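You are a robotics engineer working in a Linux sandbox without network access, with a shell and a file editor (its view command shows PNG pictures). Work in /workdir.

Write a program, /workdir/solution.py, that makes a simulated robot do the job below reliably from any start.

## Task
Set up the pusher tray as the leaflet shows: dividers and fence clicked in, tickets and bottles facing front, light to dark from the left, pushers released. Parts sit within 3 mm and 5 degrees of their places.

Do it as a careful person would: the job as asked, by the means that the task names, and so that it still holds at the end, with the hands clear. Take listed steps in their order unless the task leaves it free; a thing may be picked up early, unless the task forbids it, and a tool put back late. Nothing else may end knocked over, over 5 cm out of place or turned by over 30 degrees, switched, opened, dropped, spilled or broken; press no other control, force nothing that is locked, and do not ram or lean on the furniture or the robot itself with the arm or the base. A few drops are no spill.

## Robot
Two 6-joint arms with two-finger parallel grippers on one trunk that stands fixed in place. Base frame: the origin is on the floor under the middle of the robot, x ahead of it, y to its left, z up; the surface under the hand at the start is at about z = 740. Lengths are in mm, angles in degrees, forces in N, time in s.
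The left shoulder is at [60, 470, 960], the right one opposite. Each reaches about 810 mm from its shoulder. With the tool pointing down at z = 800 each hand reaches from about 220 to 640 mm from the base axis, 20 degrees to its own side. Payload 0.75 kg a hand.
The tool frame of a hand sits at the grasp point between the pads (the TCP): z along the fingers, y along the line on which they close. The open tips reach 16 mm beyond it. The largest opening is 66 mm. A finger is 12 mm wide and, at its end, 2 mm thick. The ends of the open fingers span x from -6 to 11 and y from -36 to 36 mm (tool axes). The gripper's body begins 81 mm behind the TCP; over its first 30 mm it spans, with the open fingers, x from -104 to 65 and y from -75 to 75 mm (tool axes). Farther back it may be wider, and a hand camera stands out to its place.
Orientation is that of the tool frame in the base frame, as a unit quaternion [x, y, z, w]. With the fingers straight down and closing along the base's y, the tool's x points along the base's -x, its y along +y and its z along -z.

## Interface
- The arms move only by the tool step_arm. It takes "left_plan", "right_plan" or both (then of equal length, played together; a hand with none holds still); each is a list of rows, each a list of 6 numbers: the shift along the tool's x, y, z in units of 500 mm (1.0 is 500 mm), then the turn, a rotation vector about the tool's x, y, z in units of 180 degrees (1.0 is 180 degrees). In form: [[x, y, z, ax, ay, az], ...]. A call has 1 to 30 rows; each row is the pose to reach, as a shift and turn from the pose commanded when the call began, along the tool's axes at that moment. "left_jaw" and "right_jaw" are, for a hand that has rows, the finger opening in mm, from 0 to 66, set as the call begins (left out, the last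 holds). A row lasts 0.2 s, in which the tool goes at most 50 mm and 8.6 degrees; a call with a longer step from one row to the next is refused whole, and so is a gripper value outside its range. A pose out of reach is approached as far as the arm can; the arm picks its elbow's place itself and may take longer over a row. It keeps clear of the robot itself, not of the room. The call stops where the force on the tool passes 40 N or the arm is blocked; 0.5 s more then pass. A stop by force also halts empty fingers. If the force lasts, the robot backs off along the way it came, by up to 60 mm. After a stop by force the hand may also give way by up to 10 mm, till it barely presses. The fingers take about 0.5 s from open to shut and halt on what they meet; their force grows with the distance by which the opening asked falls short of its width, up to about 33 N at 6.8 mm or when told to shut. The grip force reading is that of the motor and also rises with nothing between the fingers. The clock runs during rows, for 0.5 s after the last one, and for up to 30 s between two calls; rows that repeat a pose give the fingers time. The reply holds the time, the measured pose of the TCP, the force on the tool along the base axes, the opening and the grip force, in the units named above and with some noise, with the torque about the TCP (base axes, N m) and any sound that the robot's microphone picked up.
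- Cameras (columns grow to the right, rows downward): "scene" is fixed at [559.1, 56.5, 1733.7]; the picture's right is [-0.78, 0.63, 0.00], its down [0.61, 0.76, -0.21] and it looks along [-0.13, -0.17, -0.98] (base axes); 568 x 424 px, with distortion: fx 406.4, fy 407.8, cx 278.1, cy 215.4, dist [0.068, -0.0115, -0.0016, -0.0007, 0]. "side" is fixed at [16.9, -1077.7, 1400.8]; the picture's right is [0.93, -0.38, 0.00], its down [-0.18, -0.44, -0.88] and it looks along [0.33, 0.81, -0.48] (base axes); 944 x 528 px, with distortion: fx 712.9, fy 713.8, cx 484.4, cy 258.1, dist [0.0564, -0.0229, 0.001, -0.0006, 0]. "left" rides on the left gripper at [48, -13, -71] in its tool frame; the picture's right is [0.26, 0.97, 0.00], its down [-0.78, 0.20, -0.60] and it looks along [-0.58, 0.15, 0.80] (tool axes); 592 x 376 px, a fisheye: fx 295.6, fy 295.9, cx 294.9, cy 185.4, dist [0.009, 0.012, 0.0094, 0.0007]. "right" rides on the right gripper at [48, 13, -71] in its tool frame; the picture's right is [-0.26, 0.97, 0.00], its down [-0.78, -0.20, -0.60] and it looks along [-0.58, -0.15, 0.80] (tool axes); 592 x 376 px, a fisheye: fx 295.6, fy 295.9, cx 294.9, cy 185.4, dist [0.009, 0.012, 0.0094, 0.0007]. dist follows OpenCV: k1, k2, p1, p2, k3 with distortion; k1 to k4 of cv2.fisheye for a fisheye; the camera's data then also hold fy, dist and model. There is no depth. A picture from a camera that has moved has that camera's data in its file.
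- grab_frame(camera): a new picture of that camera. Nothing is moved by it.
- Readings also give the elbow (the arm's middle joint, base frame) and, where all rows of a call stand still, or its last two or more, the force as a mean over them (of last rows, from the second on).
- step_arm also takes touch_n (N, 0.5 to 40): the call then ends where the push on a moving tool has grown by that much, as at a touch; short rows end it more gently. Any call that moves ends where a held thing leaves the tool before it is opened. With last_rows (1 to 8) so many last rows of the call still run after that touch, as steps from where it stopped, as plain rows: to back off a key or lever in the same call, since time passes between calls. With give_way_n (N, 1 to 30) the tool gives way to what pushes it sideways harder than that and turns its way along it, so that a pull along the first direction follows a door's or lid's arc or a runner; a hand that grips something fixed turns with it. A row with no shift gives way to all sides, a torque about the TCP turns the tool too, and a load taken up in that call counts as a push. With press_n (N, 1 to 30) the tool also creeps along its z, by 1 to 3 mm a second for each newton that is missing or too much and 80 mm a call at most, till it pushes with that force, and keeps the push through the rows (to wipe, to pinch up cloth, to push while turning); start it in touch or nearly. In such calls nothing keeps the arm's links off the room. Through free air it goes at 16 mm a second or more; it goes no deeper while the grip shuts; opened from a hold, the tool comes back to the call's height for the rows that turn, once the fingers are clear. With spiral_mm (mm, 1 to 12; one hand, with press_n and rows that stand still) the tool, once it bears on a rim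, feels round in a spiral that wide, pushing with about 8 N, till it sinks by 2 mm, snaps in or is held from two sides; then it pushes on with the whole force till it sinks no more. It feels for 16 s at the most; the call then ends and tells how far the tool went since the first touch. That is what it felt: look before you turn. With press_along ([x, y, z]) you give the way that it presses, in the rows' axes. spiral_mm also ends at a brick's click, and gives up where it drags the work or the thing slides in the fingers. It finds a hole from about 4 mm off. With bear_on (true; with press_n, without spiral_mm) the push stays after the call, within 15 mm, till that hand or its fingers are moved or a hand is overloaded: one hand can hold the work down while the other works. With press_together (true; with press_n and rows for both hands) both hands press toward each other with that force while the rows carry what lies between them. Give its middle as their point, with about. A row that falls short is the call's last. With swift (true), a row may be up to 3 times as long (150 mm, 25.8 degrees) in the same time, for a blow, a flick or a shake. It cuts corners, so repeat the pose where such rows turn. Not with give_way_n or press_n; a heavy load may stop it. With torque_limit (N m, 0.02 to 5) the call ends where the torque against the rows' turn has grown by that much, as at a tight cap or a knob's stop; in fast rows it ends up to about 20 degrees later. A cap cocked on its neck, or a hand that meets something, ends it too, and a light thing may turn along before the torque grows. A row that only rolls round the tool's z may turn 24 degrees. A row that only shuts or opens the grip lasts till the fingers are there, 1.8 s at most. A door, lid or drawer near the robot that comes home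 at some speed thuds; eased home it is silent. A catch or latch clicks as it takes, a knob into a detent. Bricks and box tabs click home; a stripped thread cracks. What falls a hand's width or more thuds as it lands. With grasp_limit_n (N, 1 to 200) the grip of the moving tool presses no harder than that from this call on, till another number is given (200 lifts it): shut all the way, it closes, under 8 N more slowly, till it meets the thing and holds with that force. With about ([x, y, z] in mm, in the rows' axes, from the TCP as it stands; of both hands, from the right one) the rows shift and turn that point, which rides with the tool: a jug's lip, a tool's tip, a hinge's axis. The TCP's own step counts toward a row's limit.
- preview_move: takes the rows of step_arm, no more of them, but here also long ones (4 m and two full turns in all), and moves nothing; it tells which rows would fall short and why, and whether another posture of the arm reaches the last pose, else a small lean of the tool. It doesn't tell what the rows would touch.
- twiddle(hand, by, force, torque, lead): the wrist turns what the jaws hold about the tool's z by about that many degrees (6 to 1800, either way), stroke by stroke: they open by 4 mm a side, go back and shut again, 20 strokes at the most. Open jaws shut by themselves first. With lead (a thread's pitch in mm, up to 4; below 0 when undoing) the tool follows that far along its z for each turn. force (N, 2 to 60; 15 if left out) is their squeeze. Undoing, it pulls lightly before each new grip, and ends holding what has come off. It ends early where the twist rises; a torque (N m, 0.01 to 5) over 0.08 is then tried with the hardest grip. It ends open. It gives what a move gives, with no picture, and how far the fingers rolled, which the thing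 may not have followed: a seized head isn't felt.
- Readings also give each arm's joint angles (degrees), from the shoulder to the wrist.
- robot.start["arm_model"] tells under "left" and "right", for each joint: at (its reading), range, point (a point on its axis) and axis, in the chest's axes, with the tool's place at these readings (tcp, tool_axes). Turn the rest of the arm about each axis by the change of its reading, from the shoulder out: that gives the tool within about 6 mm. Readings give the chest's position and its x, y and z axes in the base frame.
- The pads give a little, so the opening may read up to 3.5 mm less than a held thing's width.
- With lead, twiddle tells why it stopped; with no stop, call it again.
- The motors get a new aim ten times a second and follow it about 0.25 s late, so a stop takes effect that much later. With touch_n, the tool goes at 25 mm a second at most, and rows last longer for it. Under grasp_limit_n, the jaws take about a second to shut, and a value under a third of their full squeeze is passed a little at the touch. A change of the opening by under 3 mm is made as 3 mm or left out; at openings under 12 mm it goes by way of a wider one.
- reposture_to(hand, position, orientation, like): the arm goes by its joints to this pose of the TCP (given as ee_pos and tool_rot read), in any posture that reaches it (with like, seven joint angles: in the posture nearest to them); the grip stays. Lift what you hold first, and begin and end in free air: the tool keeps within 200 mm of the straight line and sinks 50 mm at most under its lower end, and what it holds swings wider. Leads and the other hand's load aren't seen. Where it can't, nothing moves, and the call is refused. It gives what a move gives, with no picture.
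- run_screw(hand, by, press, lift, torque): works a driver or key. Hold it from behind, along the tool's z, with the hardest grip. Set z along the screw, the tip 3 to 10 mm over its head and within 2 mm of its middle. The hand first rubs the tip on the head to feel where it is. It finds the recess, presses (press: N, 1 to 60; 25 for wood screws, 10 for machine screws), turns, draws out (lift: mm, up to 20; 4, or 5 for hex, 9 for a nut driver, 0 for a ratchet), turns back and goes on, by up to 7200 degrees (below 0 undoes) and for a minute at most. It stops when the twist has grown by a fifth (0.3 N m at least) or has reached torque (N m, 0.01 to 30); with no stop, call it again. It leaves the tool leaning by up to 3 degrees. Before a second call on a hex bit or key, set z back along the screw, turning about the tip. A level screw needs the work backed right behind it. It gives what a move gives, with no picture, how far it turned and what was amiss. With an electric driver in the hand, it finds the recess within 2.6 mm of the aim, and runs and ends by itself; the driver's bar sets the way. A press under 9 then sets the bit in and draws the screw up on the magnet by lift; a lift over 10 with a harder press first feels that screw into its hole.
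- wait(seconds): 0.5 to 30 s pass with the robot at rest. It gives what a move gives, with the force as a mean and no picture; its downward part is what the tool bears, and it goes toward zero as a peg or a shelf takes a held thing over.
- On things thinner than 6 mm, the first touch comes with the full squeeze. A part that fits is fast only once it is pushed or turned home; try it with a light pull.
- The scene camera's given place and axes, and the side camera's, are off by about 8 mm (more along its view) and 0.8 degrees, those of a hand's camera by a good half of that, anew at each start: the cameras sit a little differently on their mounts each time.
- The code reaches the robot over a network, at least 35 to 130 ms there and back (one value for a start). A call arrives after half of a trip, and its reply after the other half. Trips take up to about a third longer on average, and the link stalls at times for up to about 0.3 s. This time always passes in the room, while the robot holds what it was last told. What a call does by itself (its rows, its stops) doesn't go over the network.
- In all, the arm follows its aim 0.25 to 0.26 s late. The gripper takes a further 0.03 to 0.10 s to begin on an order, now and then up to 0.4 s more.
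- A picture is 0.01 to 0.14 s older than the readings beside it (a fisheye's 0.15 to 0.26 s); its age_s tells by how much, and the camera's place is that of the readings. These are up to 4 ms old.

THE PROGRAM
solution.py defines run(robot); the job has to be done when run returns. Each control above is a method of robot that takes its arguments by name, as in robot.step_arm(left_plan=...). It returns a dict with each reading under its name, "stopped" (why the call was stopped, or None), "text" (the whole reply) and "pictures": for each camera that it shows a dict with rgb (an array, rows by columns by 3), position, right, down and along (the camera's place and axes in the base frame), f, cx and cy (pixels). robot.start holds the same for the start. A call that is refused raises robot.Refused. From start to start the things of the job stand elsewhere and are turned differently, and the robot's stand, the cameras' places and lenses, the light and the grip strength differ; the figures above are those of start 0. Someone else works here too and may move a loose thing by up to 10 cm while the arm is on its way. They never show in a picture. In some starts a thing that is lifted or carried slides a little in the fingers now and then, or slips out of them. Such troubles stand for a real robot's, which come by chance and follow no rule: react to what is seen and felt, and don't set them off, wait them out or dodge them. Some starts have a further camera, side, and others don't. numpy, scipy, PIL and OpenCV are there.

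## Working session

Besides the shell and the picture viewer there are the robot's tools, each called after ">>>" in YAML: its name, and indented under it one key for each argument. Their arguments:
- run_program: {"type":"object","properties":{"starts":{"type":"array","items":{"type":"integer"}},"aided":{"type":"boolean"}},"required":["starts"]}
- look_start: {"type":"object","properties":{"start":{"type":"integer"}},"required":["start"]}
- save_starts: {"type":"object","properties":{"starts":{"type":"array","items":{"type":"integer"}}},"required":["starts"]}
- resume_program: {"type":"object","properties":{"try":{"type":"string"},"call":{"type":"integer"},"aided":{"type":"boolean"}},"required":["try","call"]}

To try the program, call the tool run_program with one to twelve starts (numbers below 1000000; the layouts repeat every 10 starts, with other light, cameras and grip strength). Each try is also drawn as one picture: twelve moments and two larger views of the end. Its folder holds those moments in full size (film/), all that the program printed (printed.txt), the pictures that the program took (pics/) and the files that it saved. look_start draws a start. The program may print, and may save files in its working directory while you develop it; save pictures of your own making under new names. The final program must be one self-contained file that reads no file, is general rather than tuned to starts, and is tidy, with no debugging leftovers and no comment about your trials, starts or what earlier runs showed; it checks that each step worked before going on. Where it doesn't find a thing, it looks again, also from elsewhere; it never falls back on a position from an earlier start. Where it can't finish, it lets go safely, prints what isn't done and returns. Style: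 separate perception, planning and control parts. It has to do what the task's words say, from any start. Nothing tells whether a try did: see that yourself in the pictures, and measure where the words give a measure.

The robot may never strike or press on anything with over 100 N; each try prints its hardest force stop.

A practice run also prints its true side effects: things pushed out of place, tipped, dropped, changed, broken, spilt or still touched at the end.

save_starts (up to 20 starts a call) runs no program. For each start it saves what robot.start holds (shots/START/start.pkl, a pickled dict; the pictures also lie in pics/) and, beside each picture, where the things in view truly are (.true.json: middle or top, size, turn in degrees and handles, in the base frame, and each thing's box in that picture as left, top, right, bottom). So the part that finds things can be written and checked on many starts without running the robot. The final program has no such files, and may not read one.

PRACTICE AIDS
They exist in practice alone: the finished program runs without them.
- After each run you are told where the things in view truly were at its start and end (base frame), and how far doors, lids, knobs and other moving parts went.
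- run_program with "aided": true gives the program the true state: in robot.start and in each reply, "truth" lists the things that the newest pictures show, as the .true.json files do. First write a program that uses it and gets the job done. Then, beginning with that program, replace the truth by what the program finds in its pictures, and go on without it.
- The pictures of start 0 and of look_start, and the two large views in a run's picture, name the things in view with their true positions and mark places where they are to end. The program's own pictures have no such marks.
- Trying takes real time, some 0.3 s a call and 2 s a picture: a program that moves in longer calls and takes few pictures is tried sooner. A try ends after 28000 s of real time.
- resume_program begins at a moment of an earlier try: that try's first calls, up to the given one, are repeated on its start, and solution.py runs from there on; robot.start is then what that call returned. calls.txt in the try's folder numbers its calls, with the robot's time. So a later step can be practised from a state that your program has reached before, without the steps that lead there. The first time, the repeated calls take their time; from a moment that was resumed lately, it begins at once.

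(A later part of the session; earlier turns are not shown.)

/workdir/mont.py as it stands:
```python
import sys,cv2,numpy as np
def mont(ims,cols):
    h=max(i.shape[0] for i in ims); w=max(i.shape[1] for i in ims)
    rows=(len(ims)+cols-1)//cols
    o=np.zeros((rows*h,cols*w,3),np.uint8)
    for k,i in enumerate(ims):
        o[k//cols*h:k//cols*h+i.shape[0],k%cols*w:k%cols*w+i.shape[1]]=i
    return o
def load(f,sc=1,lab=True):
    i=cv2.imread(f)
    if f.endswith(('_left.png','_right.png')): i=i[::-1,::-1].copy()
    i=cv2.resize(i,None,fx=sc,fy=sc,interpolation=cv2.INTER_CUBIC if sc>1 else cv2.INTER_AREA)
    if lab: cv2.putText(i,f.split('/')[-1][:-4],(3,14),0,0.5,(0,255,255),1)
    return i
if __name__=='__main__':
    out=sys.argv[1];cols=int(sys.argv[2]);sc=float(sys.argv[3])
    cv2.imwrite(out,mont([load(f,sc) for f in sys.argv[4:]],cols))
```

```bash
cd /workdir && cat src/g_plan.py src/h_hand.py
```

```text
# ======================================================================================
# Planning: places in the tray, grasps and routes
# ======================================================================================

class Slot:
    """A place in the tray's frame. A part is lowered into it from the height `rim`, `behind` mm behind it."""

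    def __init__(self, name, shape, place, shade=None, rim=TRAY_TOP, behind=0.0):
        self.name, self.shape, self.place, self.shade, self.rim, self.behind = name, shape, place, shade, rim, behind

    def hover(self, over=8.0):
        """Shift from the place to where the part hangs before it is lowered."""
        return shift(self.behind, 0, self.rim + over - self.place[2, 3])


GROOVE_FLOOR, TICKET_FLOOR = 12.0, 8.0
ROWS = (-61.0, -33.0, -5.0)
DIVIDER_SLOTS = [Slot("divider %d" % (i + 1), DIVIDER, shift(17, y, GROOVE_FLOOR))
                 for i, y in enumerate((78, 26, -26, -78))]
FENCE_SLOT = Slot("fence", FENCE, flat_pose(-77.3, 0, GROOVE_FLOOR, -90))
TICKET_SLOTS = [Slot(shade + " ticket", TICKET, flat_pose(-99.3, lane, TICKET_FLOOR, -90), shade)
                for shade, lane in zip(SHADES, LANES)]
BOTTLE_SLOTS = [Slot("%s bottle %d" % (shade, i + 1), BOTTLE, shift(row, lane, TRAY_TOP), shade, 50.0, 14.0)
                for i, row in enumerate(ROWS) for shade, lane in zip(SHADES, LANES)]
# In the leaflet's order. The dividers go in from the right, so that the left grooves can serve for a change of hands.
SLOTS = DIVIDER_SLOTS[::-1] + [FENCE_SLOT] + TICKET_SLOTS[::-1] + BOTTLE_SLOTS
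STOPOVERS = DIVIDER_SLOTS + TICKET_SLOTS + [Slot("lane", BOTTLE, shift(42, lane, TRAY_TOP), rim=50.0) for lane in LANES]

# Height of the grasp point on each kind, and the opening of the fingers that leaves it free.
GRASP_HEIGHT = {DIVIDER: 36.0, FENCE: 45.0, TICKET: 45.0, BOTTLE: 93.0}
JAW = {DIVIDER: 16.0, FENCE: 16.0, TICKET: 10.0, BOTTLE: 34.0}
WIDE = 66.0
BODY_POINTS = np.concatenate([hull_points(box_corners(*box), 14.0) for box in (
    ((-36, -75, -111), (36, 75, -81)), ((36, -26, -92), (66, 26, -65)), ((-125, -45, -150), (-30, 45, -105)))])
FINGER_POINTS = np.concatenate([hull_points(hull, 5.0) for hull in FINGER_HULLS])


def gripper_points(opening):
    """Points on the fingers, the gripper's body, its camera and its bracket, in the tool's frame."""
    return np.concatenate([BODY_POINTS] + [finger_points(FINGER_POINTS, opening, side) for side in (1, -1)])


def clearance(points, solids, enough=30.0):
    """The least distance of points from boxes, or less than zero if they are inside one."""
    least, floor = enough, points[:, 2].min()
    for frame, low, high in solids:
        if floor - (frame[2, 3] + np.maximum(frame[2, :3] * low, frame[2, :3] * high).sum()) < least:
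            local = (points - frame[:3, 3]) @ frame[:3, :3]
            beyond = np.maximum(low - local, local - high)
            distance = np.linalg.norm(np.maximum(beyond, 0), axis=1) + np.minimum(beyond.max(axis=1), 0)
            least = min(least, distance.min())
    return least


def leg_clearance(first, last, points, solids):
    count = 2 + int(norm((last - first)[:3, 3]) / 12 + norm(turn_vector(inverse(first) @ last)) / 6)
    return clearance(np.concatenate([carry(between(first, last, part), points)
                                     for part in np.linspace(0, 1, count)]), solids)


def heading_of(tool):
    """The way that the camera looks out from under the gripper."""
    return np.degrees(np.arctan2(-tool[0, 1], tool[1, 1]))


def pitch_of(tool):
    return np.degrees(np.arctan2(-tool[2, 0], -tool[2, 2]))


def grasp_choices(shape):
    """Poses of the tool in a thing's frame, each with a cost."""
    height = GRASP_HEIGHT[shape]
    for pitch in range(0, 50, 5):
        cost = (pitch / 30) ** 2
        if shape is BOTTLE:
            for heading in range(-180, 180, 10):
                yield cost + (heading / 25) ** 2, pointing(0, 0, height, heading, pitch)
        else:
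            for heading in (0, 180):
                for along in (0,) if shape is TICKET else (0, -10, -20, -30, 10, 20):
                    yield cost + (along / 12) ** 2, spin(z=heading) @ pointing(along, 0, height, 0, pitch)


def strain(hand, tool):
    """A cost that grows as the arm nears its full stretch or the hand turns back on it; None beyond that."""
    toward = tool[:3, 3] - hand.links.shoulder
    twist = abs(wrap(heading_of(tool) - np.degrees(np.arctan2(toward[1], toward[0]))))
    stretch = hand.links.stretch(shift(z=35) @ tool)
    if twist > 140 or stretch > LONGEST_STRETCH + 10:
        return None
    return (max(stretch - 540, 0) / 25) ** 2 + (twist / 110) ** 4


def crowding(room):
    """A cost for the room that is left round the gripper."""
    return (max(8 - room, 0) / 5) ** 2 + 20 * (room < 1)


class Transfer:
    """A hand takes a thing by a grasp to a slot; `place` is its pose there, in the tray's frame."""

    def __init__(self, cost, hand, thing, grasp, slot, place):
        self.cost, self.hand, self.thing, self.grasp, self.slot, self.place = cost, hand, thing, grasp, slot, place


def direct_transfer(hands, scene, thing, start, slot):
    """The best way for one hand to take a thing from a pose to a slot, or None."""
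    places = [slot.place] + [slot.place @ spin(z=180)] * (thing.shape in (DIVIDER, FENCE))
    options = []
    for hand, place, (cost, grasp) in itertools.product(hands, places, grasp_choices(thing.shape)):
        strains = [strain(hand, end @ grasp) for end in (start, scene.tray @ place)]
        if None not in strains:
            options.append(Transfer(cost + sum(strains), hand, thing, grasp, slot, place))
    solids, points, best = scene.solids(thing), gripper_points(JAW[thing.shape]), None
    for option in sorted(options, key=lambda each: each.cost):
        if best and option.cost > best.cost:
            break
        ends = [start @ option.grasp, scene.tray @ option.place @ option.grasp]
        if option.hand.reaches(*ends, shift(z=35) @ ends[0], scene.tray @ slot.hover() @ option.place @ option.grasp):
            option.cost += sum(crowding(clearance(carry(end, points), solids)) for end in ends)
            best = option if best is None or option.cost < best.cost else best
    return best


def plan_transfer(hands, scene, thing, slot):
    """The next move that brings a thing to a slot: there at once, or to where it can be grasped anew."""
    best = direct_transfer(hands, scene, thing, thing.pose, slot)
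    taken = [slot] + [other.slot for other in scene.things]
    for stop in STOPOVERS if best is None or best.cost > 10 else ():
        if stop.shape is thing.shape and stop not in taken and norm((scene.tray @ stop.place - thing.pose)[:2, 3]) > 9:
            first = direct_transfer(hands, scene, thing, thing.pose, stop)
            second = first and direct_transfer(hands, scene, thing, scene.tray @ stop.place, slot)
            if second:
                first.cost += second.cost + 6
                best = first if best is None or first.cost < best.cost else best
    return best


def choose_transfer(hands, scene, slot):
    """The best transfer of any loose thing that suits a slot; near things go first."""
    goal = scene.tray @ slot.place
    options = [plan_transfer(hands, scene, thing, slot) for thing in scene.loose(slot.shape)
               if thing.shade == slot.shade]
    return min(filter(None, options), default=None,
               key=lambda option: option.cost + norm((option.thing.pose - goal)[:2, 3]) / 25)


def within_reach(hand, goal):
    """The goal itself, or the nearest pose on the way to the shoulder that the hand reaches."""
    inward = unit((hand.links.shoulder - goal[:3, 3]) * (1, 1, 0))
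    for step in range(0, 300, 4):
        near = shift(*(step * inward)) @ goal
        if hand.reaches(near, margin=2.0):
            return near
    raise Trouble("the %s hand cannot get near %s" % (hand.side, np.round(goal[:3, 3])))


def at_height(tool, height):
    return shift(z=height - tool[2, 3]) @ tool


def standoff(hand, tool, points, solids, up=75.0):
    """A clear pose behind and over the given one, from which the camera shows what lies under that."""
    back = turn((0, 0, heading_of(tool))) @ (-35 - 2 * pitch_of(tool), 0, 0)
    for rise in np.arange(up, 260, 12):
        post = within_reach(hand, shift(*back[:2], rise) @ tool)
        if clearance(carry(post, points), solids) > 16:
            break
    return post


def plan_route(hand, start, end, points, solids):
    """Poses that lead up, across at the lowest clear height, and down to the end."""
    if leg_clearance(start, end, points, solids) > 14:
        return [end]
    lowest = min(start[2, 3], end[2, 3])
    for height in np.arange(lowest, lowest + 300, 10):
        corners = [within_reach(hand, at_height(tool, height)) if height > tool[2, 3] + 1 else tool
                   for tool in (start, end)]
        if leg_clearance(*corners, points, solids) > 13:
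            return [corner for corner in corners if corner is not start and corner is not end] + [end]
    raise Trouble("the %s hand has no clear way" % hand.side)


def squared(grasp, shape):
    """The grasp after the shutting fingers have drawn the thing into their middle."""
    closing = grasp[:3, 1]
    wanted = unit(closing * ((1, 1, 0) if shape is BOTTLE else (0, 1, 0)))
    rotation = turn(np.degrees(np.cross(closing, wanted))) @ grasp[:3, :3]
    return pose(grasp[:3, 3] - wanted * (wanted @ grasp[:3, 3]), rotation)


def parking(hand):
    return pointing(330, hand.sign * 400, 1060)


def survey_poses(hand, again):
    """Poses from which a hand's camera shows its half of the table."""
    y = 190 if hand.side == "left" else -300
    poses = [pointing(200, y, 950), pointing(290, y, 1020, 0, -10), pointing(390, y, 1040, 0, -10),
             pointing(490, y, 1020), pointing(360, y + hand.sign * 130, 1000, -90 * hand.sign)]
    if again:
        poses = [shift(25, -hand.sign * 60, 10) @ each @ spin(z=20) for each in poses]
    return [within_reach(hand, each) for each in poses]


def calibration_poses(hand, tray, count=9):
    """Poses that show the tray from postures as unlike as can be, in a handy order."""
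    target = carry(tray, (0, 0, TRAY_TOP))
    toward = target - hand.links.shoulder
    ahead = np.degrees(np.arctan2(toward[1], toward[0]))
    tools, postures = [], []
    for bearing, slant, distance, roll in itertools.product(range(-40, 41, 20), (8, 25, 42), (230, 290),
                                                            range(-70, 71, 35)):
        sight = pointing(*target, ahead + bearing, slant) @ spin(z=roll)
        tool = sight @ shift(z=-distance) @ spin(y=20) @ pose(-hand.mount[:3, 3])
        if tool[2, 3] > TABLE + 145 and tool[0, 3] < 520 and tool[2, 2] < -0.8 and tool[0, 2] > -0.25:
            angles = hand.posture(tool, 15.0)
            if angles is not None and angles[4] > 30:
                tools.append(tool)
                postures.append(angles * (2, 1, 1, 1, 1, 0.6))
    apart = np.linalg.norm(np.array(postures)[:, None] - np.array(postures), axis=2)
    chosen = [int(apart.sum(axis=1).argmin())]
    while len(chosen) < min(count, len(tools)):
        chosen.append(int(apart[:, chosen].min(axis=1).argmax()))
    order = [chosen.pop(0)]
    while chosen:
        order.append(chosen.pop(int(apart[order[-1], chosen].argmin())))
    return [tools[i] for i in order]


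# ======================================================================================
# Control: moving one hand
# ======================================================================================

JOINT_STIFFNESS = np.array([1.8, 3.8, 3.8, 1.0, 1.0, 0.47])      # N m per degree
LONGEST_STRETCH = 584.0                                           # from the shoulder to the wrist
ROW_UNITS = np.array([500.0] * 3 + [180.0] * 3)


class Trouble(Exception):
    """A step did not work out."""


class Hand:
    """One arm with its gripper and camera. Poses are true ones, as far as the calibration knows.

    The joints are soft and have friction: each trails its command by a lag, which lies at one end
    of a band while the joint moves. The commands given here lead the wanted angles by that lag.
    """

    def __init__(self, robot, side):
        self.robot, self.side = robot, side
        self.sign = 1 if side == "left" else -1
        self.read_links = Linkage(robot.start["arm_model"][side], pose(robot.start["chest position"]))
        self.links = self.read_links
        self.mount = MOUNTS[side]
        self.take(robot.start)
        self.commanded = self.angles.copy()
        self.mid_lag = np.zeros(6)
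        self.heard = ""

    def take(self, reply):
        """Take over the readings of a reply."""
        angles = np.array(reply[self.side + "_joint angles"], float)[self.read_links.moving]
        tool, rates = self.read_links.rates(angles)
        miss = np.array(reply[self.side + "_ee_pos"]) - tool[:3, 3]
        self.angles = angles + rates[:3].T @ np.linalg.solve(rates[:3] @ rates[:3].T + 25 * np.eye(3), miss)
        self.opening = reply[self.side + "_gripper_width"]
        self.squeeze = reply[self.side + "_finger_force"]
        self.force = np.array(reply.get(self.side + "_mean force", reply[self.side + "_wrist_force"]))

    @property
    def tool(self):
        return self.links.forward(self.angles)

    def play(self, angles):
        """Half the width of each joint's friction band."""
        points = self.read_links.chain(angles)[1]
        reach = norm((points[4] - points[1])[:2])
        return np.array([0.25, np.interp(reach, (350, 500, 560), (0.55, 0.77, 1.0)), 0.4, 0.11, 0.08, 0.22])

    def posture(self, goal, margin=0.0):
        """Joint angles for a pose of the tool, with the elbow up and the wrist bent down; None if there are none."""
        if self.links.stretch(goal) > LONGEST_STRETCH + 25:
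            return None
        toward = goal[:3, 3] - self.links.wrist_back * goal[:3, 2] - self.links.shoulder
        seed = np.array([-self.sign * np.degrees(np.arctan2(toward[1], toward[0])), 25, 70, 0, 70, 0])
        seed[5] = turn_vector(inverse(self.links.forward(seed)) @ goal)[2] * self.roll_sense()
        angles = self.links.solve(goal, seed)
        if angles is None:
            return None
        angles = wrap(angles)
        return angles if self.allowed(angles, margin) else None

    def roll_sense(self):
        return np.sign(self.read_links.axes[5] @ self.read_links.home_tool[:3, 2])

    def allowed(self, angles, margin=0.0):
        low, high = self.read_links.limits.T
        return bool((angles > low + 3).all() and (angles < high - 3).all()
                    and abs(angles[3]) < 100 and angles[4] > 12
                    and self.read_links.stretch(self.read_links.forward(angles)) < LONGEST_STRETCH - margin)

    def reaches(self, *goals, margin=0.0):
        return all(self.posture(goal, margin) is not None for goal in goals)

    def course(self, goals, pace):
        """Joint angles, one set for a row, that lead the tool along straight lines through the goals."""
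        course, start = [], self.angles
        for goal in goals:
            end = self.posture(goal, -4.0)
            if end is None:
                raise Trouble("the %s hand cannot reach %s" % (self.side, np.round(goal[:3, 3])))
            first = self.links.forward(start)
            count = int(max(1, np.ceil(norm(goal[:3, 3] - first[:3, 3]) / pace),
                            np.ceil(np.abs(end - start).max() / min(7.0, 1.0 + pace / 4))))
            for part in np.arange(1, count + 1) / count:
                midway = start + part * (end - start)
                straight = self.links.forward(midway)
                straight[:3, 3] = first[:3, 3] + part * (goal[:3, 3] - first[:3, 3])
                angles = self.links.solve(straight, midway)
                course.append(angles if angles is not None and self.allowed(angles, -6.0) else midway)
            start = end
        return course

    def send(self, commands, jaw=None, hold=1, **options):
        """Play joint commands as rows; tells why the arm was stopped, if it was."""
        aims, last = [], self.commanded
        for command in commands:
            step = as_six(inverse(self.read_links.forward(last)) @ self.read_links.forward(command))
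            count = int(max(1, np.ceil(norm(step[:3]) / 46), np.ceil(norm(step[3:]) / 8.0)))
            aims += [last + (command - last) * part / count for part in range(1, count + 1)]
            last = command
        aims += [last] * hold
        self.heard = ""
        while aims:
            back = inverse(self.read_links.forward(self.commanded))
            steps = [as_six(back @ self.read_links.forward(aim)) for aim in aims[:30]]
            count = next((i for i, step in enumerate(steps) if i and norm(step[3:]) > 150), len(steps))
            options[self.side + "_plan"] = [(step / ROW_UNITS).tolist() for step in steps[:count]]
            if jaw is not None:
                options[self.side + "_jaw"] = float(jaw)
            reply = self.robot.step_arm(**options)
            self.take(reply)
            self.heard += " ".join(str(value) for key, value in reply.items() if "sound" in key or "heard" in key)
            self.commanded, aims = aims[count - 1], aims[count:]
            if reply["stopped"]:
                if "measured one" in reply["text"]:
                    self.commanded = self.angles.copy()
                return reply["stopped"]
        return None

    def follow(self, course, jaw=None, hold=1, free=True, **options):
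        """Lead the joints through a course of angles. `free` says that nothing else holds the tool back."""
        steps = np.diff([self.angles] + course, axis=0)
        travel = np.abs(steps).sum(axis=0)
        senses = np.sign(steps) * (travel > 0.06)
        stopped = self.send([angles + self.mid_lag + sense * self.play(angles)
                             for angles, sense in zip(course, senses)], jaw, hold, **options)
        if free and not stopped:
            surprise = self.commanded - self.angles - senses[-1] * self.play(self.angles) - self.mid_lag
            self.mid_lag += (0.7 if travel.max() > 10 else 0.3) * np.abs(senses[-1]) * surprise
        return stopped

    def move(self, *goals, pace=35.0, jaw=None, within=None, **options):
        """Go through the goals; with `within`, correct the last pose till it is that near (mm)."""
        stopped = self.follow(self.course(goals, pace), jaw, **options)
        for _ in range(4 if within else 0):
            if stopped or self.miss(goals[-1]) < within:
                break
            stopped = self.follow(self.course(goals[-1:], 10.0), **options)
        if stopped:
            raise Trouble("the %s arm was stopped: %s" % (self.side, stopped))

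    def miss(self, goal):
        """How far the tool is off a pose, in mm; height counts less, and a degree as a mm."""
        tool = self.tool
        return norm(np.r_[(tool - goal)[:3, 3] * (1, 1, 0.4), turn_vector(inverse(goal) @ tool)])

    def lean(self, force, goal=None, rows=3, **options):
        """Press with a force (base axes, N) on what the tool touches, from where it is or from a goal."""
        angles = self.angles if goal is None else self.links.solve(goal, self.angles)
        torque = np.degrees(self.links.rates(angles)[1][:3].T @ force) / 1000
        command = angles + self.mid_lag + np.tanh(torque / 0.2) * self.play(angles) + torque / JOINT_STIFFNESS
        first = self.commanded
        return self.send([first + (command - first) * part / rows for part in range(1, rows + 1)], **options)

    def grip(self, opening, rows=3, **options):
        self.send([], opening, rows, **options)

    def settle_in(self, goal):
        """Go to a pose by the robot's own means, after which its commanded pose is known exactly."""
        angles = self.posture(goal)
        aim = self.read_links.forward(angles)
        like = np.zeros(7)
        like[self.read_links.moving] = angles
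        self.take(self.robot.reposture_to(hand=self.side, position=aim[:3, 3].tolist(), like=like.tolist(),
                                          orientation=Rotation.from_matrix(aim[:3, :3]).as_quat().tolist()))
        self.commanded = angles

    def look(self, masked=True):
        view = View(self.robot.grab_frame(camera=self.side)["pictures"][self.side])
        view.pose = self.tool @ self.mount
        if masked:
            view.blocked = finger_mask(view, self.mount, self.opening)
        return view
```

```bash
cd /workdir && cat src/i_job.py; cat dev/job.py
```

```text
# ======================================================================================
# Control: the job
# ======================================================================================

PAD = shift(2.7, 0, 8)      # the middle of the pads, in the tool's frame


class Job:
    """Carries out the leaflet's steps, checking each one."""

    def __init__(self, robot):
        self.robot = robot
        self.hands = [Hand(robot, side) for side in ("left", "right")]
        self.scene = None
        self.working = None

    # ---------------------------------------------------------------- getting ready

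    def calibrate_cameras(self):
        for hand in self.hands:
            hand.settle_in(pointing(450, hand.sign * 330, 1130, 0, 60))
            shots = []
            for opening in (WIDE, 30.0):
                hand.grip(opening)
                shots.append((hand.look(masked=False), hand.opening))
            hand.mount, share = calibrate_mount(hand.side, shots)
            hand.move(parking(hand), jaw=WIDE)

    def find_tray(self):
        view = View(self.robot.grab_frame(camera="scene")["pictures"]["scene"])
        guess, support = likely_places([view], TRAY, shift(400, -50, TABLE), (200, 200), np.arange(-40, 41, 4), 1,
                                       5.0, 1.2)[0]
        return upright(locate([view], TRAY, guess, (10, 10, 10, 1, 1, 4), reach=3).pose, TABLE)

    def calibrate(self, rough):
        """Learn the errors of both arms, and the tray's place, from pictures of the tray."""
        sightings, tray = [], rough
        for used, hand in enumerate(self.hands, 1):
            seen = 0
            for tool in calibration_poses(hand, tray):
                hand.move(tool)
                view, guess = hand.look(), tray
                if seen < 2:
                    guess = likely_places([view], TRAY, tray, (60, 60), np.arange(-12, 13, 3), 1, 4.0, 4.0)[0][0]
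                fit = locate([view], TRAY, guess, (15, 15, 15, 4, 4, 4), reach=20)
                if fit.share > 0.75:
                    seen += 1
                    sightings.append((hand, hand.angles, inverse(hand.tool) @ fit.pose))
                    links, tray, _ = calibrate_arms(self.hands[:used], sightings, rough)
                    for each in links:
                        each.links = links[each]
            hand.move(parking(hand))
            if seen < 4:
                raise Trouble("the %s camera does not find the tray" % hand.side)
        self.scene = Scene(tray)

    def survey(self):
        """Find all parts and tell their shades."""
        views = {hand: [] for hand in self.hands}
        for again in (False, True):
            for hand in self.hands:
                for tool in survey_poses(hand, again):
                    hand.move(tool)
                    views[hand].append(hand.look())
                hand.move(parking(hand))
            missing = self.scene.take_stock([(views[hand], (440, 190 if hand.side == "left" else -270), (230, 220))
                                             for hand in self.hands])
            if not missing and self.scene.sort_shades(sum(views.values(), [])):
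                return
        raise Trouble("not all parts were made out: " + (", ".join(missing) or "their shades"))

    # ---------------------------------------------------------------- moving about

    def use(self, hand):
        """Make way for a hand."""
        if self.working not in (None, hand):
            self.travel(self.working, parking(self.working))
        self.working = hand

    def extent(self, hand, load=None, grasp=None, opening=None):
        """Points on the gripper and on what it holds."""
        points = gripper_points(max(hand.opening, opening or 0))
        return points if load is None else np.concatenate([points, carry(inverse(grasp), load.shape.skin)])

    def travel(self, hand, end, load=None, grasp=None, jaw=None, within=None):
        route = plan_route(hand, hand.tool, end, self.extent(hand, load, grasp, jaw), self.scene.solids(load))
        for goal in route:
            hand.move(goal, pace=35.0 if load is None else 22.0, within=within if goal is end else None,
                      jaw=jaw if goal is end else None)

    def step_back(self, hand, tool):
        """Look with open fingers at what lies under a pose of the tool."""
        self.travel(hand, standoff(hand, tool, gripper_points(WIDE), self.scene.solids()), jaw=WIDE)
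        return hand.look()

    # ---------------------------------------------------------------- picking and placing

    def pick(self, transfer):
        """Take hold of a thing and lift it; gives the tool's pose in its frame."""
        hand, thing, grasp = transfer.hand, transfer.thing, transfer.grasp
        views = [self.step_back(hand, thing.pose @ grasp)]
        fit = self.scene.measure(views, thing, (4, 4, 1.5, 0.5, 0.5, 8 if thing.shape is BOTTLE else 3), 12)
        if fit.share < 0.5:
            raise Trouble("the %s is not where it was" % thing)
        hand.grip(JAW[thing.shape] + 18, 1)
        hand.move(shift(z=32) @ fit.pose @ grasp, pace=22.0, within=1.5)
        views.append(hand.look())
        fit = self.scene.measure(views, thing, (2, 2, 1.5, 0.5, 0.5, 1.5), 5, fit.pose)
        if fit.share < 0.5:
            raise Trouble("the %s is not where it was" % thing)
        thing.pose = fit.pose
        hand.move(shift(z=24) @ fit.pose @ grasp, pace=6.0, jaw=max(JAW[thing.shape], 16.0), within=1.5)
        hand.move(fit.pose @ grasp, pace=6.0, within=1.2)
        grasp = squared(inverse(fit.pose) @ hand.tool, thing.shape)
        hand.grip(0.0, 5)
        if hand.opening < 0.8:
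            raise Trouble("the fingers missed the %s" % thing)
        hand.move(shift(z=25) @ hand.tool, pace=7.0)
        return grasp

    def measure_grasp(self, hand, view, thing, grasp):
        """The tool's pose in the frame of the thing that it holds, as the picture shows it."""
        spread = (2, 0.4, 2, 0.4, 1.5, 2.0 if thing.shape is BOTTLE else 0.4)
        fit = locate([view], thing.shape, hand.tool @ inverse(grasp), spread, about=hand.tool @ PAD)
        return inverse(fit.pose) @ hand.tool if fit.share > 0.6 and thing.shape in (BOTTLE, TICKET) else grasp

    def sight(self, hand, thing, grasp, views, tray):
        """Look at the load and at the tray; gives the grasp and the tray's pose as this hand finds it here."""
        view = hand.look()
        grasp = self.measure_grasp(hand, view, thing, grasp)
        thing.pose = hand.tool @ inverse(grasp)
        view.hide(thing.shape.screens(thing.pose))
        views.append(view)
        fit = self.scene.measure_tray(views, tray, thing)
        if fit.share < 0.5:
            raise Trouble("the tray is not where it was")
        return grasp, fit.pose

    def put(self, transfer, grasp, for_good):
        """Carry the held thing to its slot, lower it in and let go."""
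        hand, thing, slot, place = transfer.hand, transfer.thing, transfer.slot, transfer.place
        tray, views = self.scene.tray, []
        post = standoff(hand, tray @ slot.hover() @ place @ grasp, self.extent(hand, thing, grasp),
                        self.scene.solids(thing), 30.0)
        self.travel(hand, post if thing.shape is not BOTTLE else tray @ slot.hover(30) @ place @ grasp, thing, grasp)
        grasp, tray = self.sight(hand, thing, grasp, views, tray)
        if thing.shape is BOTTLE:
            hand.move(tray @ slot.hover() @ place @ grasp, pace=10.0, within=1.2)
        else:
            self.travel(hand, tray @ slot.hover(18) @ place @ grasp, thing, grasp)
            hand.move(tray @ slot.hover() @ place @ grasp, pace=5.0, within=1.2)
        grasp, tray = self.sight(hand, thing, grasp, views, tray)
        hand.move(tray @ slot.hover(4) @ place @ grasp, pace=3.0, within=0.8)
        goal = tray @ place @ grasp
        if thing.shape is BOTTLE:
            hand.move(tray @ shift(slot.behind, 0, 4) @ place @ grasp, pace=6.0, within=1.2)
            hand.move(tray @ shift(0, 0, 3) @ place @ grasp, pace=4.0, within=1.2)
        hand.move(shift(z=1.0) @ goal, pace=2.5, free=False)
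        if for_good and thing.shape in (DIVIDER, FENCE):
            self.click_in(hand, thing, goal)
        else:
            hand.lean(np.array([0, 0, -2.0]), hold=2)
        thing.pose = self.scene.tray @ inverse(tray) @ hand.tool @ inverse(grasp)
        hand.lean(np.zeros(3))
        hand.grip(JAW[thing.shape])
        hand.move(shift(z=34) @ hand.tool, pace=7.0)
        view = self.step_back(hand, goal)
        tray = self.scene.measure_tray([view], tray).pose
        fit = self.scene.measure([view], thing, (3, 2, 2, 2, 2, 2), guess=tray @ place)
        thing.pose = self.scene.tray @ inverse(tray) @ fit.pose

    def click_in(self, hand, thing, goal):
        for force in (8.0, 14.0, 20.0, 25.0):
            hand.lean(np.array([0, 0, -force]), hold=2)
            if "snap" in hand.heard:
                return
        raise Trouble("the %s did not click in" % thing)

    def fill(self, slot):
        """Bring a part that suits a slot into it."""
        transfer = choose_transfer(self.hands, self.scene, slot)
        while True:
            if transfer is None:
                raise Trouble("no hand can bring a part to the place of the " + slot.name)
            self.use(transfer.hand)
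            self.put(transfer, self.pick(transfer), transfer.slot is slot)
            if transfer.slot is slot:
                transfer.thing.slot = slot
                return
            transfer = plan_transfer(self.hands, self.scene, transfer.thing, slot)

    def carry_out(self):
        if self.scene is None:
            self.calibrate_cameras()
            self.calibrate(self.find_tray())
        if not self.scene.things:
            self.survey()
        for slot in SLOTS:
            if all(thing.slot is not slot for thing in self.scene.things):
                self.fill(slot)
        self.use(None)


def run(robot):
    Job(robot).carry_out()


import pickle, sys, traceback, zlib, base64, time, io
np.set_printoptions(precision=2,suppress=True,linewidth=200)
QUIET=True
_SH=dict(TRAY=TRAY,PUSHER=PUSHER,TICKET=TICKET,BOTTLE=BOTTLE,DIVIDER=DIVIDER,FENCE=FENCE)
def _ids():
    d={'shape '+k:v for k,v in _SH.items()}
    d.update({'slot %d'%i:s for i,s in enumerate(SLOTS+STOPOVERS)});return d
def freeze(o):
    ids={id(v):k for k,v in _ids().items()};memo={}
    def f(x):
        if id(x) in ids: return ('@id',ids[id(x)])
        if isinstance(x,Rec) or type(x).__name__=='Robot': return ('@robot',)
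        if isinstance(x,View): return None
        if isinstance(x,Shape): return ('@tray',)
        if type(x).__name__ in('Job','Hand','Linkage','Scene','Thing','Transfer','Slot'):
            if id(x) in memo: return ('@ref',memo[id(x)])
            memo[id(x)]=len(memo);n=memo[id(x)];return ('@obj',n,type(x).__name__,{k:f(v) for k,v in x.__dict__.items()})
        if isinstance(x,list): return [f(v) for v in x]
        if isinstance(x,dict): return ('@dict',[(f(k),f(v)) for k,v in x.items()])
        return x
    return zlib.compress(pickle.dumps(f(o)))
def thaw(b,robot=None):
    ids=_ids();memo={}
    def f(x):
        if isinstance(x,list): return [f(v) for v in x]
        if isinstance(x,tuple) and x and isinstance(x[0],str):
            if x[0]=='@id': return ids[x[1]]
            if x[0]=='@robot': return robot
            if x[0]=='@tray': return None
            if x[0]=='@ref': return memo[x[1]]
            if x[0]=='@dict': return {f(k):f(v) for k,v in x[1]}
            if x[0]=='@obj':
                c=globals()[x[2]];o=memo[x[1]]=c.__new__(c);o.__dict__.update({k:f(v) for k,v in x[3].items()})
                if x[2]=='Scene' and o.tray_shape is None:o.tray_shape=tray_shape(o.parked)
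                return o
        return x
    return f(pickle.loads(zlib.decompress(b)))
class Rec:
    def __init__(s,robot,n=0):
        s.r=robot;s.start=robot.start;s.Refused=robot.Refused;s.n=n;s.log=[];s.notes=[];s.hands=[]
    def __getattr__(s,name):
        if name.startswith('__'): raise AttributeError(name)
        f=getattr(s.r,name)
        def g(**k):
            o=f(**k);s.n+=1
            d={a:b for a,b in o.items() if a not in('pictures','text')}
            fr=sys._getframe(1);st=[]
            while fr and len(st)<9: st.append(fr.f_code.co_name);fr=fr.f_back
            d['stack']=st
            if o.get('stopped'): d['text']=o['text']
            if name=='grab_frame':
                d['pic']={a:b for a,b in o['pictures'][k['camera']].items() if a!='rgb'}
                for h in s.hands:
                    if h.side==k['camera']: d.update(tool=h.tool,mount=h.mount,opening=h.opening,angles=h.angles)
            else: d.pop('truth',None)
            s.log.append((s.n,name,k,d))
            return o
        return g
    def note(s,tag,**k): s.notes.append((s.n,tag,k))
    def save(s): pickle.dump(({a:b for a,b in s.start.items() if a!='pictures'},s.log,s.notes),open('log.pkl','wb'))
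_run=run
def run(robot):
    global locate,print
    rec=Rec(robot);loc=locate;pr=print
    def locate(views,shape,guess,spread,*a,**k):
        f=loc(views,shape,guess,spread,*a,**k);fr=sys._getframe(1)
        rec.note('fit',shape=shape.name,by=(fr.f_code.co_name,fr.f_back.f_code.co_name),guess=guess,pose=f.pose,share=f.share,n=f.looked_for,views=len(views));return f
    def print(*a):
        rec.note('print',text=' '.join(map(str,a)));pr(rec.n,*a)
    def wrapm(cls,name,before=None,after=None):
        m=getattr(cls,name,None)
        if m is None:return
        def w(self,*a,**k):
            if before:before(self,*a)
            r=m(self,*a,**k)
            if after:after(self,r,*a,**k)
            return r
        setattr(cls,name,w)
    init=Job.__init__
    def new(self,r):
        if 'RESUME' in globals(): rec.n=RESUME[0];self.__dict__.update(thaw(base64.b64decode(RESUME[1]),rec).__dict__)
        else: init(self,r)
        rec.hands=self.hands;rec.job=self
    Job.__init__=new
    wrapm(Job,'fill',lambda j,s:rec.note('check '+s.name,state=freeze(j)))
    wrapm(Job,'survey',lambda j:rec.note('check survey',state=freeze(j)))
    wrapm(Job,'release',lambda j,l,*a:rec.note('check pusher %d'%l,state=freeze(j)))
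    wrapm(Job,'pick',lambda j,t,*a:rec.note('pick',side=t.hand.side,thing=str(t.thing),pose=t.thing.pose,grasp=t.grasp,slot=t.slot.name,place=t.place,cost=t.cost))
    wrapm(Hand,'send',None,lambda h,r,*a,**k:rec.log[-1][3].update(tool=h.tool))
    wrapm(Hand,'move',None,lambda h,r,*a,**k:rec.log[-1][3].update(goal=a[-1]))
    t0=time.process_time()
    try: (experiment if 'experiment' in globals() else _run)(rec)
    except Exception: pr(rec.n,traceback.format_exc()[-500:])
    try: rec.note('check end',state=freeze(rec.job))
    except Exception: pass
    pr('calls',rec.n,'cpu',round(time.process_time()-t0))
    rec.save()
```

```bash
cd /workdir && cat dev/u.py dev/s.py dev/l1.py dev/l2.py; ls runs; ls runs/010_start34; cat runs/010_start34/printed.txt | head
```

```text
import sys,json,glob,os,pickle,time
sys.path.insert(0,'/workdir');os.chdir('/workdir')
for _f in sorted(glob.glob('/workdir/src/*.py')): exec(compile(open(_f).read(),_f,'exec'))
from mont import mont
np.set_printoptions(precision=2,suppress=True,linewidth=200)
def show(c,sc=1.5,gam=1.0):
    im=(255*(c.rgb[...,::-1]/255.)**gam).astype(np.uint8)
    im=cv2.resize(im,None,fx=sc,fy=sc,interpolation=cv2.INTER_CUBIC)
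    return im
def dots(im,uv,col=(0,0,255),sc=1.5,r=1):
    for p in (np.asarray(uv).reshape(-1,2)+.5)*sc-.5:
        if np.abs(p).max()<1e4: cv2.circle(im,tuple(np.round(p*16).astype(int)),int(r*16),col,-1,cv2.LINE_AA,4)
def maskline(im,view,sc=1.5):
    for c in cv2.findContours(view.blocked,cv2.RETR_LIST,cv2.CHAIN_APPROX_NONE)[0]: dots(im,c[::4,0],(0,255,255),sc,.7)
def flip(im): return im[::-1,::-1].copy()
def chest(st): return pose(st['chest position'])
def reading(o,h): return pose(o[h+'_ee_pos'],Rotation.from_quat(o[h+'_tool_rot']).as_matrix())
def load(run):
    global START,LOG,NOTES,RUN
    RUN=glob.glob(f'runs/{run}*')[0] if not os.path.isdir(f'runs/{run}') else f'runs/{run}'
    START,LOG,NOTES=pickle.load(open(RUN+'/log.pkl','rb'))
    global FILES
    fs=sorted(glob.glob(RUN+'/pics/*.png'),key=lambda f:int(os.path.basename(f).split('_')[0]));ns=[n for n,_ in pics()];FILES=dict(zip(ns[::-1],fs[::-1]))
    return LOG
def pics(): return [(n,k['camera']) for n,name,k,d in LOG if name=='grab_frame']
def view(n):
    _,_,k,d=[x for x in LOG if x[0]==n][0]
    v=View(dict(d['pic'],rgb=cv2.imread(FILES[n])[...,::-1]));v.d=d;v.n=n;v.side=k['camera']
    if 'tool' in d: v.tool=d['tool'];v.mount=d['mount'];v.pose=d['tool']@d['mount'];v.blocked=finger_mask(v,d['mount'],d['opening'])
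    return v
def lab(im,t): cv2.putText(im,str(t),(3,14),0,0.5,(0,255,255),1);return im
def sheet(ns,cols=3,sc=1,out='v/a.png',gam=1.0):
    cv2.imwrite(out,mont([lab(flip(show(view(n),sc,gam)) if view(n).side in('left','right') else show(view(n),sc,gam),n) for n in ns],cols))
def moves(a,b,h='left'):
    K=Linkage(START['arm_model'][h],chest(START))
    for n,name,k,d in LOG:
        if a<=n<=b and name=='step_arm' and h+'_plan' in k:
            print(n,len(k[h+'_plan']),np.array(k[h+'_plan'][-1])*ROW_UNITS,'pos',d[h+'_ee_pos'],'q',np.array(d[h+'_joint angles'])[K.moving],'F',d.get(h+'_mean force',d[h+'_wrist_force']),d[h+'_gripper_width'],d['stopped'] or '',{a:b for a,b in d.items() if not a.startswith(('left_','right_','chest','time','stopped','left joints','right joints'))} or '')
def lags(h='left',T=None):
    K=Linkage(START['arm_model'][h],chest(START));q=K.home.copy();T=K.home_tool if T is None else T;out=[]
    for n,name,k,d in LOG:
        if name=='reposture_to' and k['hand']==h: T=pose(k['position'],Rotation.from_quat(k['orientation']).as_matrix())
        elif name=='step_arm' and h+'_plan' in k: T=T@nudge(np.array(k[h+'_plan'][-1])*ROW_UNITS)
        else: continue
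        qm=np.array(d[h+'_joint angles'])[K.moving]
        if d['stopped']: T=reading(d,h)
        qc=K.solve(T,qm);out.append((n,qc,qm,d))
    return out
def crop(v,cx,cy,w,h,sc,gam=1.0,pts=None):
    im=show(v,sc,gam)
    if pts is not None: dots(im,pts,sc=sc,r=1)
    im=flip(im);return im[max(0,int((cy-h/2)*sc)):int((cy+h/2)*sc),max(0,int((cx-w/2)*sc)):int((cx+w/2)*sc)]
def state(tag):
    n,_,k=[x for x in NOTES if x[1]=='check '+tag][-1];hs,st=pickle.loads(k['state']);H={}
    for d in hs:
        h=Hand.__new__(Hand);h.__dict__.update(d)
        for k in('links','read_links'):
            l=Linkage.__new__(Linkage);l.__dict__.update(d[k]);setattr(h,k,l)
        H[h.side]=h
    return H,st
def tagged(tag,side=None): return [v for v in (view(n) for n,t,_ in NOTES if t==tag) if side in(None,v.side)]
def truths(W): return [(t['name'],W@flat_pose(t['centre'][0],t['centre'][1],t['foot_top_z'][0],t['yaw']+90)) for t in START['truth']]
def overlay(v,shape,T,sc=3,boxes=(),w=200,h=200):
    im=show(v,sc);ps=[]
    for e,c in zip(shape.layers,((0,0,255),(0,255,0),(255,0,255))):
        p=edge_pixels(v,e,inverse(v.pose)@T,[(inverse(T)@f,a,b) for f,a,b in boxes])[1];dots(im,p,c,sc,1);ps.append(p)
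    p=np.concatenate(ps);c=(p.min(0)+p.max(0))/2 if len(p) else v.size/2
    x=int(np.clip(c[0]-w/2,0,v.size[0]-w)*sc);y=int(np.clip(c[1]-h/2,0,v.size[1]-h)*sc)
    im=im[y:y+int(h*sc),x:x+int(w*sc)];return flip(im) if v.fisheye else im
def close_views(tag,key,starts=range(20,30),run='009'):
    out=[]
    for s in starts:
        load(f'{run}_start{s}');H,(tray,W)=state('cal');TT=[T for n,T in truths(W) if key in n]
        for v in tagged(tag):
            T=min(TT,key=lambda T:norm((inverse(T)@v.tool)[:2,3]-((-10,0) if 'side' in tag else (-40,0))));v.s=s;v.all=truths(W);out.append((v,T))
    return out
_j=open('/workdir/dev/job.py').read();exec(_j[_j.index('import pickle'):_j.index('_run=run')])
def job(tag):
    return thaw([x for x in NOTES if x[1]=='check '+tag][-1][2]['state'])
def tpose(t):
    T=flat_pose(t['centre'][0],t['centre'][1],t['foot_top_z'][0],t['yaw']+90)
    return T@spin(z=-90) if 'ticket' in t['name'] else T
def truth_at(n):
    for m,name,k,d in LOG[::-1]:
        if m<=n and 'truth' in d: return d['truth']
    return START.get('truth',[])
def W0():
    S=[thaw(x[2]['state']).scene for x in NOTES if x[1].startswith('check')][0]
    return S.tray@inverse(tpose([t for t in START['truth'] if 'tray' in t['name']][0])) if 'truth' in START else np.eye(4)
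def story(a=0,b=9999,mv=False):
    W=W0();ev=[(n,1,t,k) for n,t,k in NOTES]+[(n,0,name,(k,d)) for n,name,k,d in LOG];ev.sort(key=lambda e:e[:2])
    f1=lambda x:' '.join('%.1f'%v for v in x)
    for n,_,t,k in ev:
        if not a<=n<=b: continue
        if t=='fit':
            c=[W@tpose(x) for x in truth_at(n) if k['shape'] in x['name']];e=''
            if c:
                T=min(c,key=lambda T:norm((T-k['pose'])[:3,3]));e=as_six(inverse(T)@k['pose']) if (inverse(T)@k['pose'])[0,0]>0 else as_six(inverse(T@spin(z=180))@k['pose']);e=f1(e) if norm(e[:3])<25 else ''
            print(n,'  ',k['shape'],k['by'][0] if k['by'][0]!='measure' else k['by'][1],'%.2f/%d'%(k['share'],k['n']),'| d',f1(as_six(inverse(k['guess'])@k['pose'])),'| err',e)
        elif t=='pick': print(n,'PICK',k['side'],k['thing'],'->',k['slot'],'p%.0f h%.0f'%(pitch_of(k['grasp']),heading_of(k['grasp'])),f1(k['pose'][:3,3]))
        elif t=='print': print(n,'PRINT',k['text'])
        elif t=='step_arm':
            k,d=k;s='left' if 'left_plan' in k else 'right'
            if d['stopped'] or 'heard' in d or mv:
                print(n,d['stack'][1:3],f1(d['tool'][:3,3]) if 'tool' in d else '','miss '+f1(np.r_[(d['tool']-d['goal'])[:3,3]]) if 'goal' in d and 'tool' in d else '','F',f1(d.get(s+'_mean force',d[s+'_wrist_force'])),'w',d[s+'_gripper_width'],d.get('heard',''),(d['stopped'] or '')[:120])
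exec(open('/workdir/dev/u.py').read())
load(sys.argv[1]);story(int(sys.argv[2]),int(sys.argv[3]),len(sys.argv)>4)
exec(open('/workdir/dev/u.py').read())
def lagdata(run,h):
    load(run);K=Linkage(START['arm_model'][h],chest(START));T=K.home_tool;out=[];prev=None;H=Hand.__new__(Hand);H.side=h;H.read_links=K
    for n,name,k,d in LOG:
        if name=='reposture_to' and k['hand']==h: T=pose(k['position'],Rotation.from_quat(k['orientation']).as_matrix());H.take(d);prev=H.angles;pc=K.solve(T,prev);continue
        if not(name=='step_arm' and h+'_plan' in k): continue
        T0=T;T=T0@nudge(np.array(k[h+'_plan'][-1])*ROW_UNITS);H.take(d);q=H.angles
        if d['stopped']: T=reading(d,h)
        qc=K.solve(T,q)
        rows=k[h+'_plan'];q2=K.solve(T0@nudge(np.array(rows[max(len(rows)-3,0)])*ROW_UNITS),q)
        P=K.chain(q);free='goal' in d or d['stack'][2]=='follow'
        out.append(dict(n=n,q=q,qc=qc,dq=q-prev,dc=qc-pc,last=qc-q2,tool=P[0],pts=P[1],axes=P[2],st=d['stack'],w=d[h+'_gripper_width'],z=d['tool'][2,3] if 'tool' in d else 0,F=np.r_[d[h+'_wrist_force'],d[h+'_torque']],rows=len(rows),goal=d.get('goal')));prev=q;pc=qc
    return out
def grav(r):
    # moments of unit weights at elbow, wrist and tool about each joint
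    W=[r['pts'][2],r['pts'][4],r['tool'][:3,3]]
    return np.array([[np.cross(w-r['pts'][j],(0,0,-1))@r['axes'][j]/500*(j<lim) for w,lim in zip(W,(2,4,6))] for j in range(6)])
if __name__=='__main__':
  for run in('010_start30','010_start31','010_start34'):
    for h in('left','right'):
        D=[r for r in lagdata(run,h) if r['st'][2]=='follow' and r['z']>803];print(run,h,len(D))
        for j in range(6):
            S=[r for r in D if abs(r['dq'][j])>.15 and (np.sign(r['last'][j])==np.sign(r['dq'][j]) or r['rows']<4)]
            s=np.array([np.sign(r['dq'][j]) for r in S]);y=np.array([r['qc'][j]-r['q'][j] for r in S]);g=np.array([grav(r)[j] for r in S]);big=np.array([abs(r['dq'][j])>3 for r in S])
            gs=g[:,1] if j<3 else g[:,2]
            A=np.c_[np.ones(len(s)),gs,s,s*(np.abs(gs)-np.abs(gs).mean()),s*big];x=np.linalg.solve(A.T@A+1e-3*np.eye(5),A.T@y);e=y-A@x
            print('  j',j,len(S),'c,g,s,sg,sbig',x,'res %.3f small %.3f'%(e.std(),e[~big].std()),'g %.2f+-%.2f'%(gs.mean(),gs.std()))
__name__='x';exec(open('/workdir/dev/l1.py').read())
ALL=[];
for run in('010_start30','010_start31','010_start34'):
    for h in('left','right'):
        R=lagdata(run,h)
        for r in R:r['run']=run+h
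        ALL+=[r for r in R if r['st'][2]=='follow' and r['z']>803]
        for i,r in enumerate(R):
            if 'click_in' in r['st'] and 'click_in' not in R[i-1]['st']:
                g=R[i-1]['goal'];print(run,r['n'],'hover miss',(np.array([x for x in LOG if x[0]==R[i-2]['n']][0][3]['tool'])-R[i-2]['goal'])[:3,3].round(1),'land',([x for x in LOG if x[0]==R[i-1]['n']][0][3]['tool']-g)[:3,3].round(1),[round(float(x['z']-g[2,3]),1) for x in R[i:i+4] if 'click_in' in x['st']])
for j in range(6):
    S=[r for r in ALL if abs(r['dq'][j])>.2 and (np.sign(r['last'][j])==np.sign(r['dq'][j]) or r['rows']<4)]
    s=np.array([np.sign(r['dq'][j]) for r in S]);y=np.array([r['qc'][j]-r['q'][j] for r in S]);g=np.array([grav(r)[j] for r in S]);big=np.array([abs(r['dq'][j])>3 for r in S])
    gs=g[:,1] if j<3 else g[:,2]
    for name,A in(('full',np.c_[g,s,s*np.abs(gs),s*big]),('const',np.c_[g,s,s*np.abs(gs),s*big,np.ones(len(s))])):
        x=np.linalg.solve(A.T@A+1e-2*np.eye(A.shape[1]),A.T@y);e=y-A@x
        print(j,name,len(S),x,'res %.3f small %.3f'%(e.std(),e[~big].std()),[round(float(np.mean([a for a,r in zip(e,S) if r['run']==k])),2) for k in sorted({r['run'] for r in S})])
002_start0
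003_start0
004_start0
004_start1
004_start2
005_start0
005_start1
006_start0
007_start0
008_start0
009_start20
009_start21
009_start22
009_start23
009_start24
009_start25
009_start26
009_start27
009_start28
009_start29
010_start30
010_start31
010_start34
calls.txt
film
film.png
log.pkl
pics
printed.txt
solution.py
calls 639 cpu 97
```

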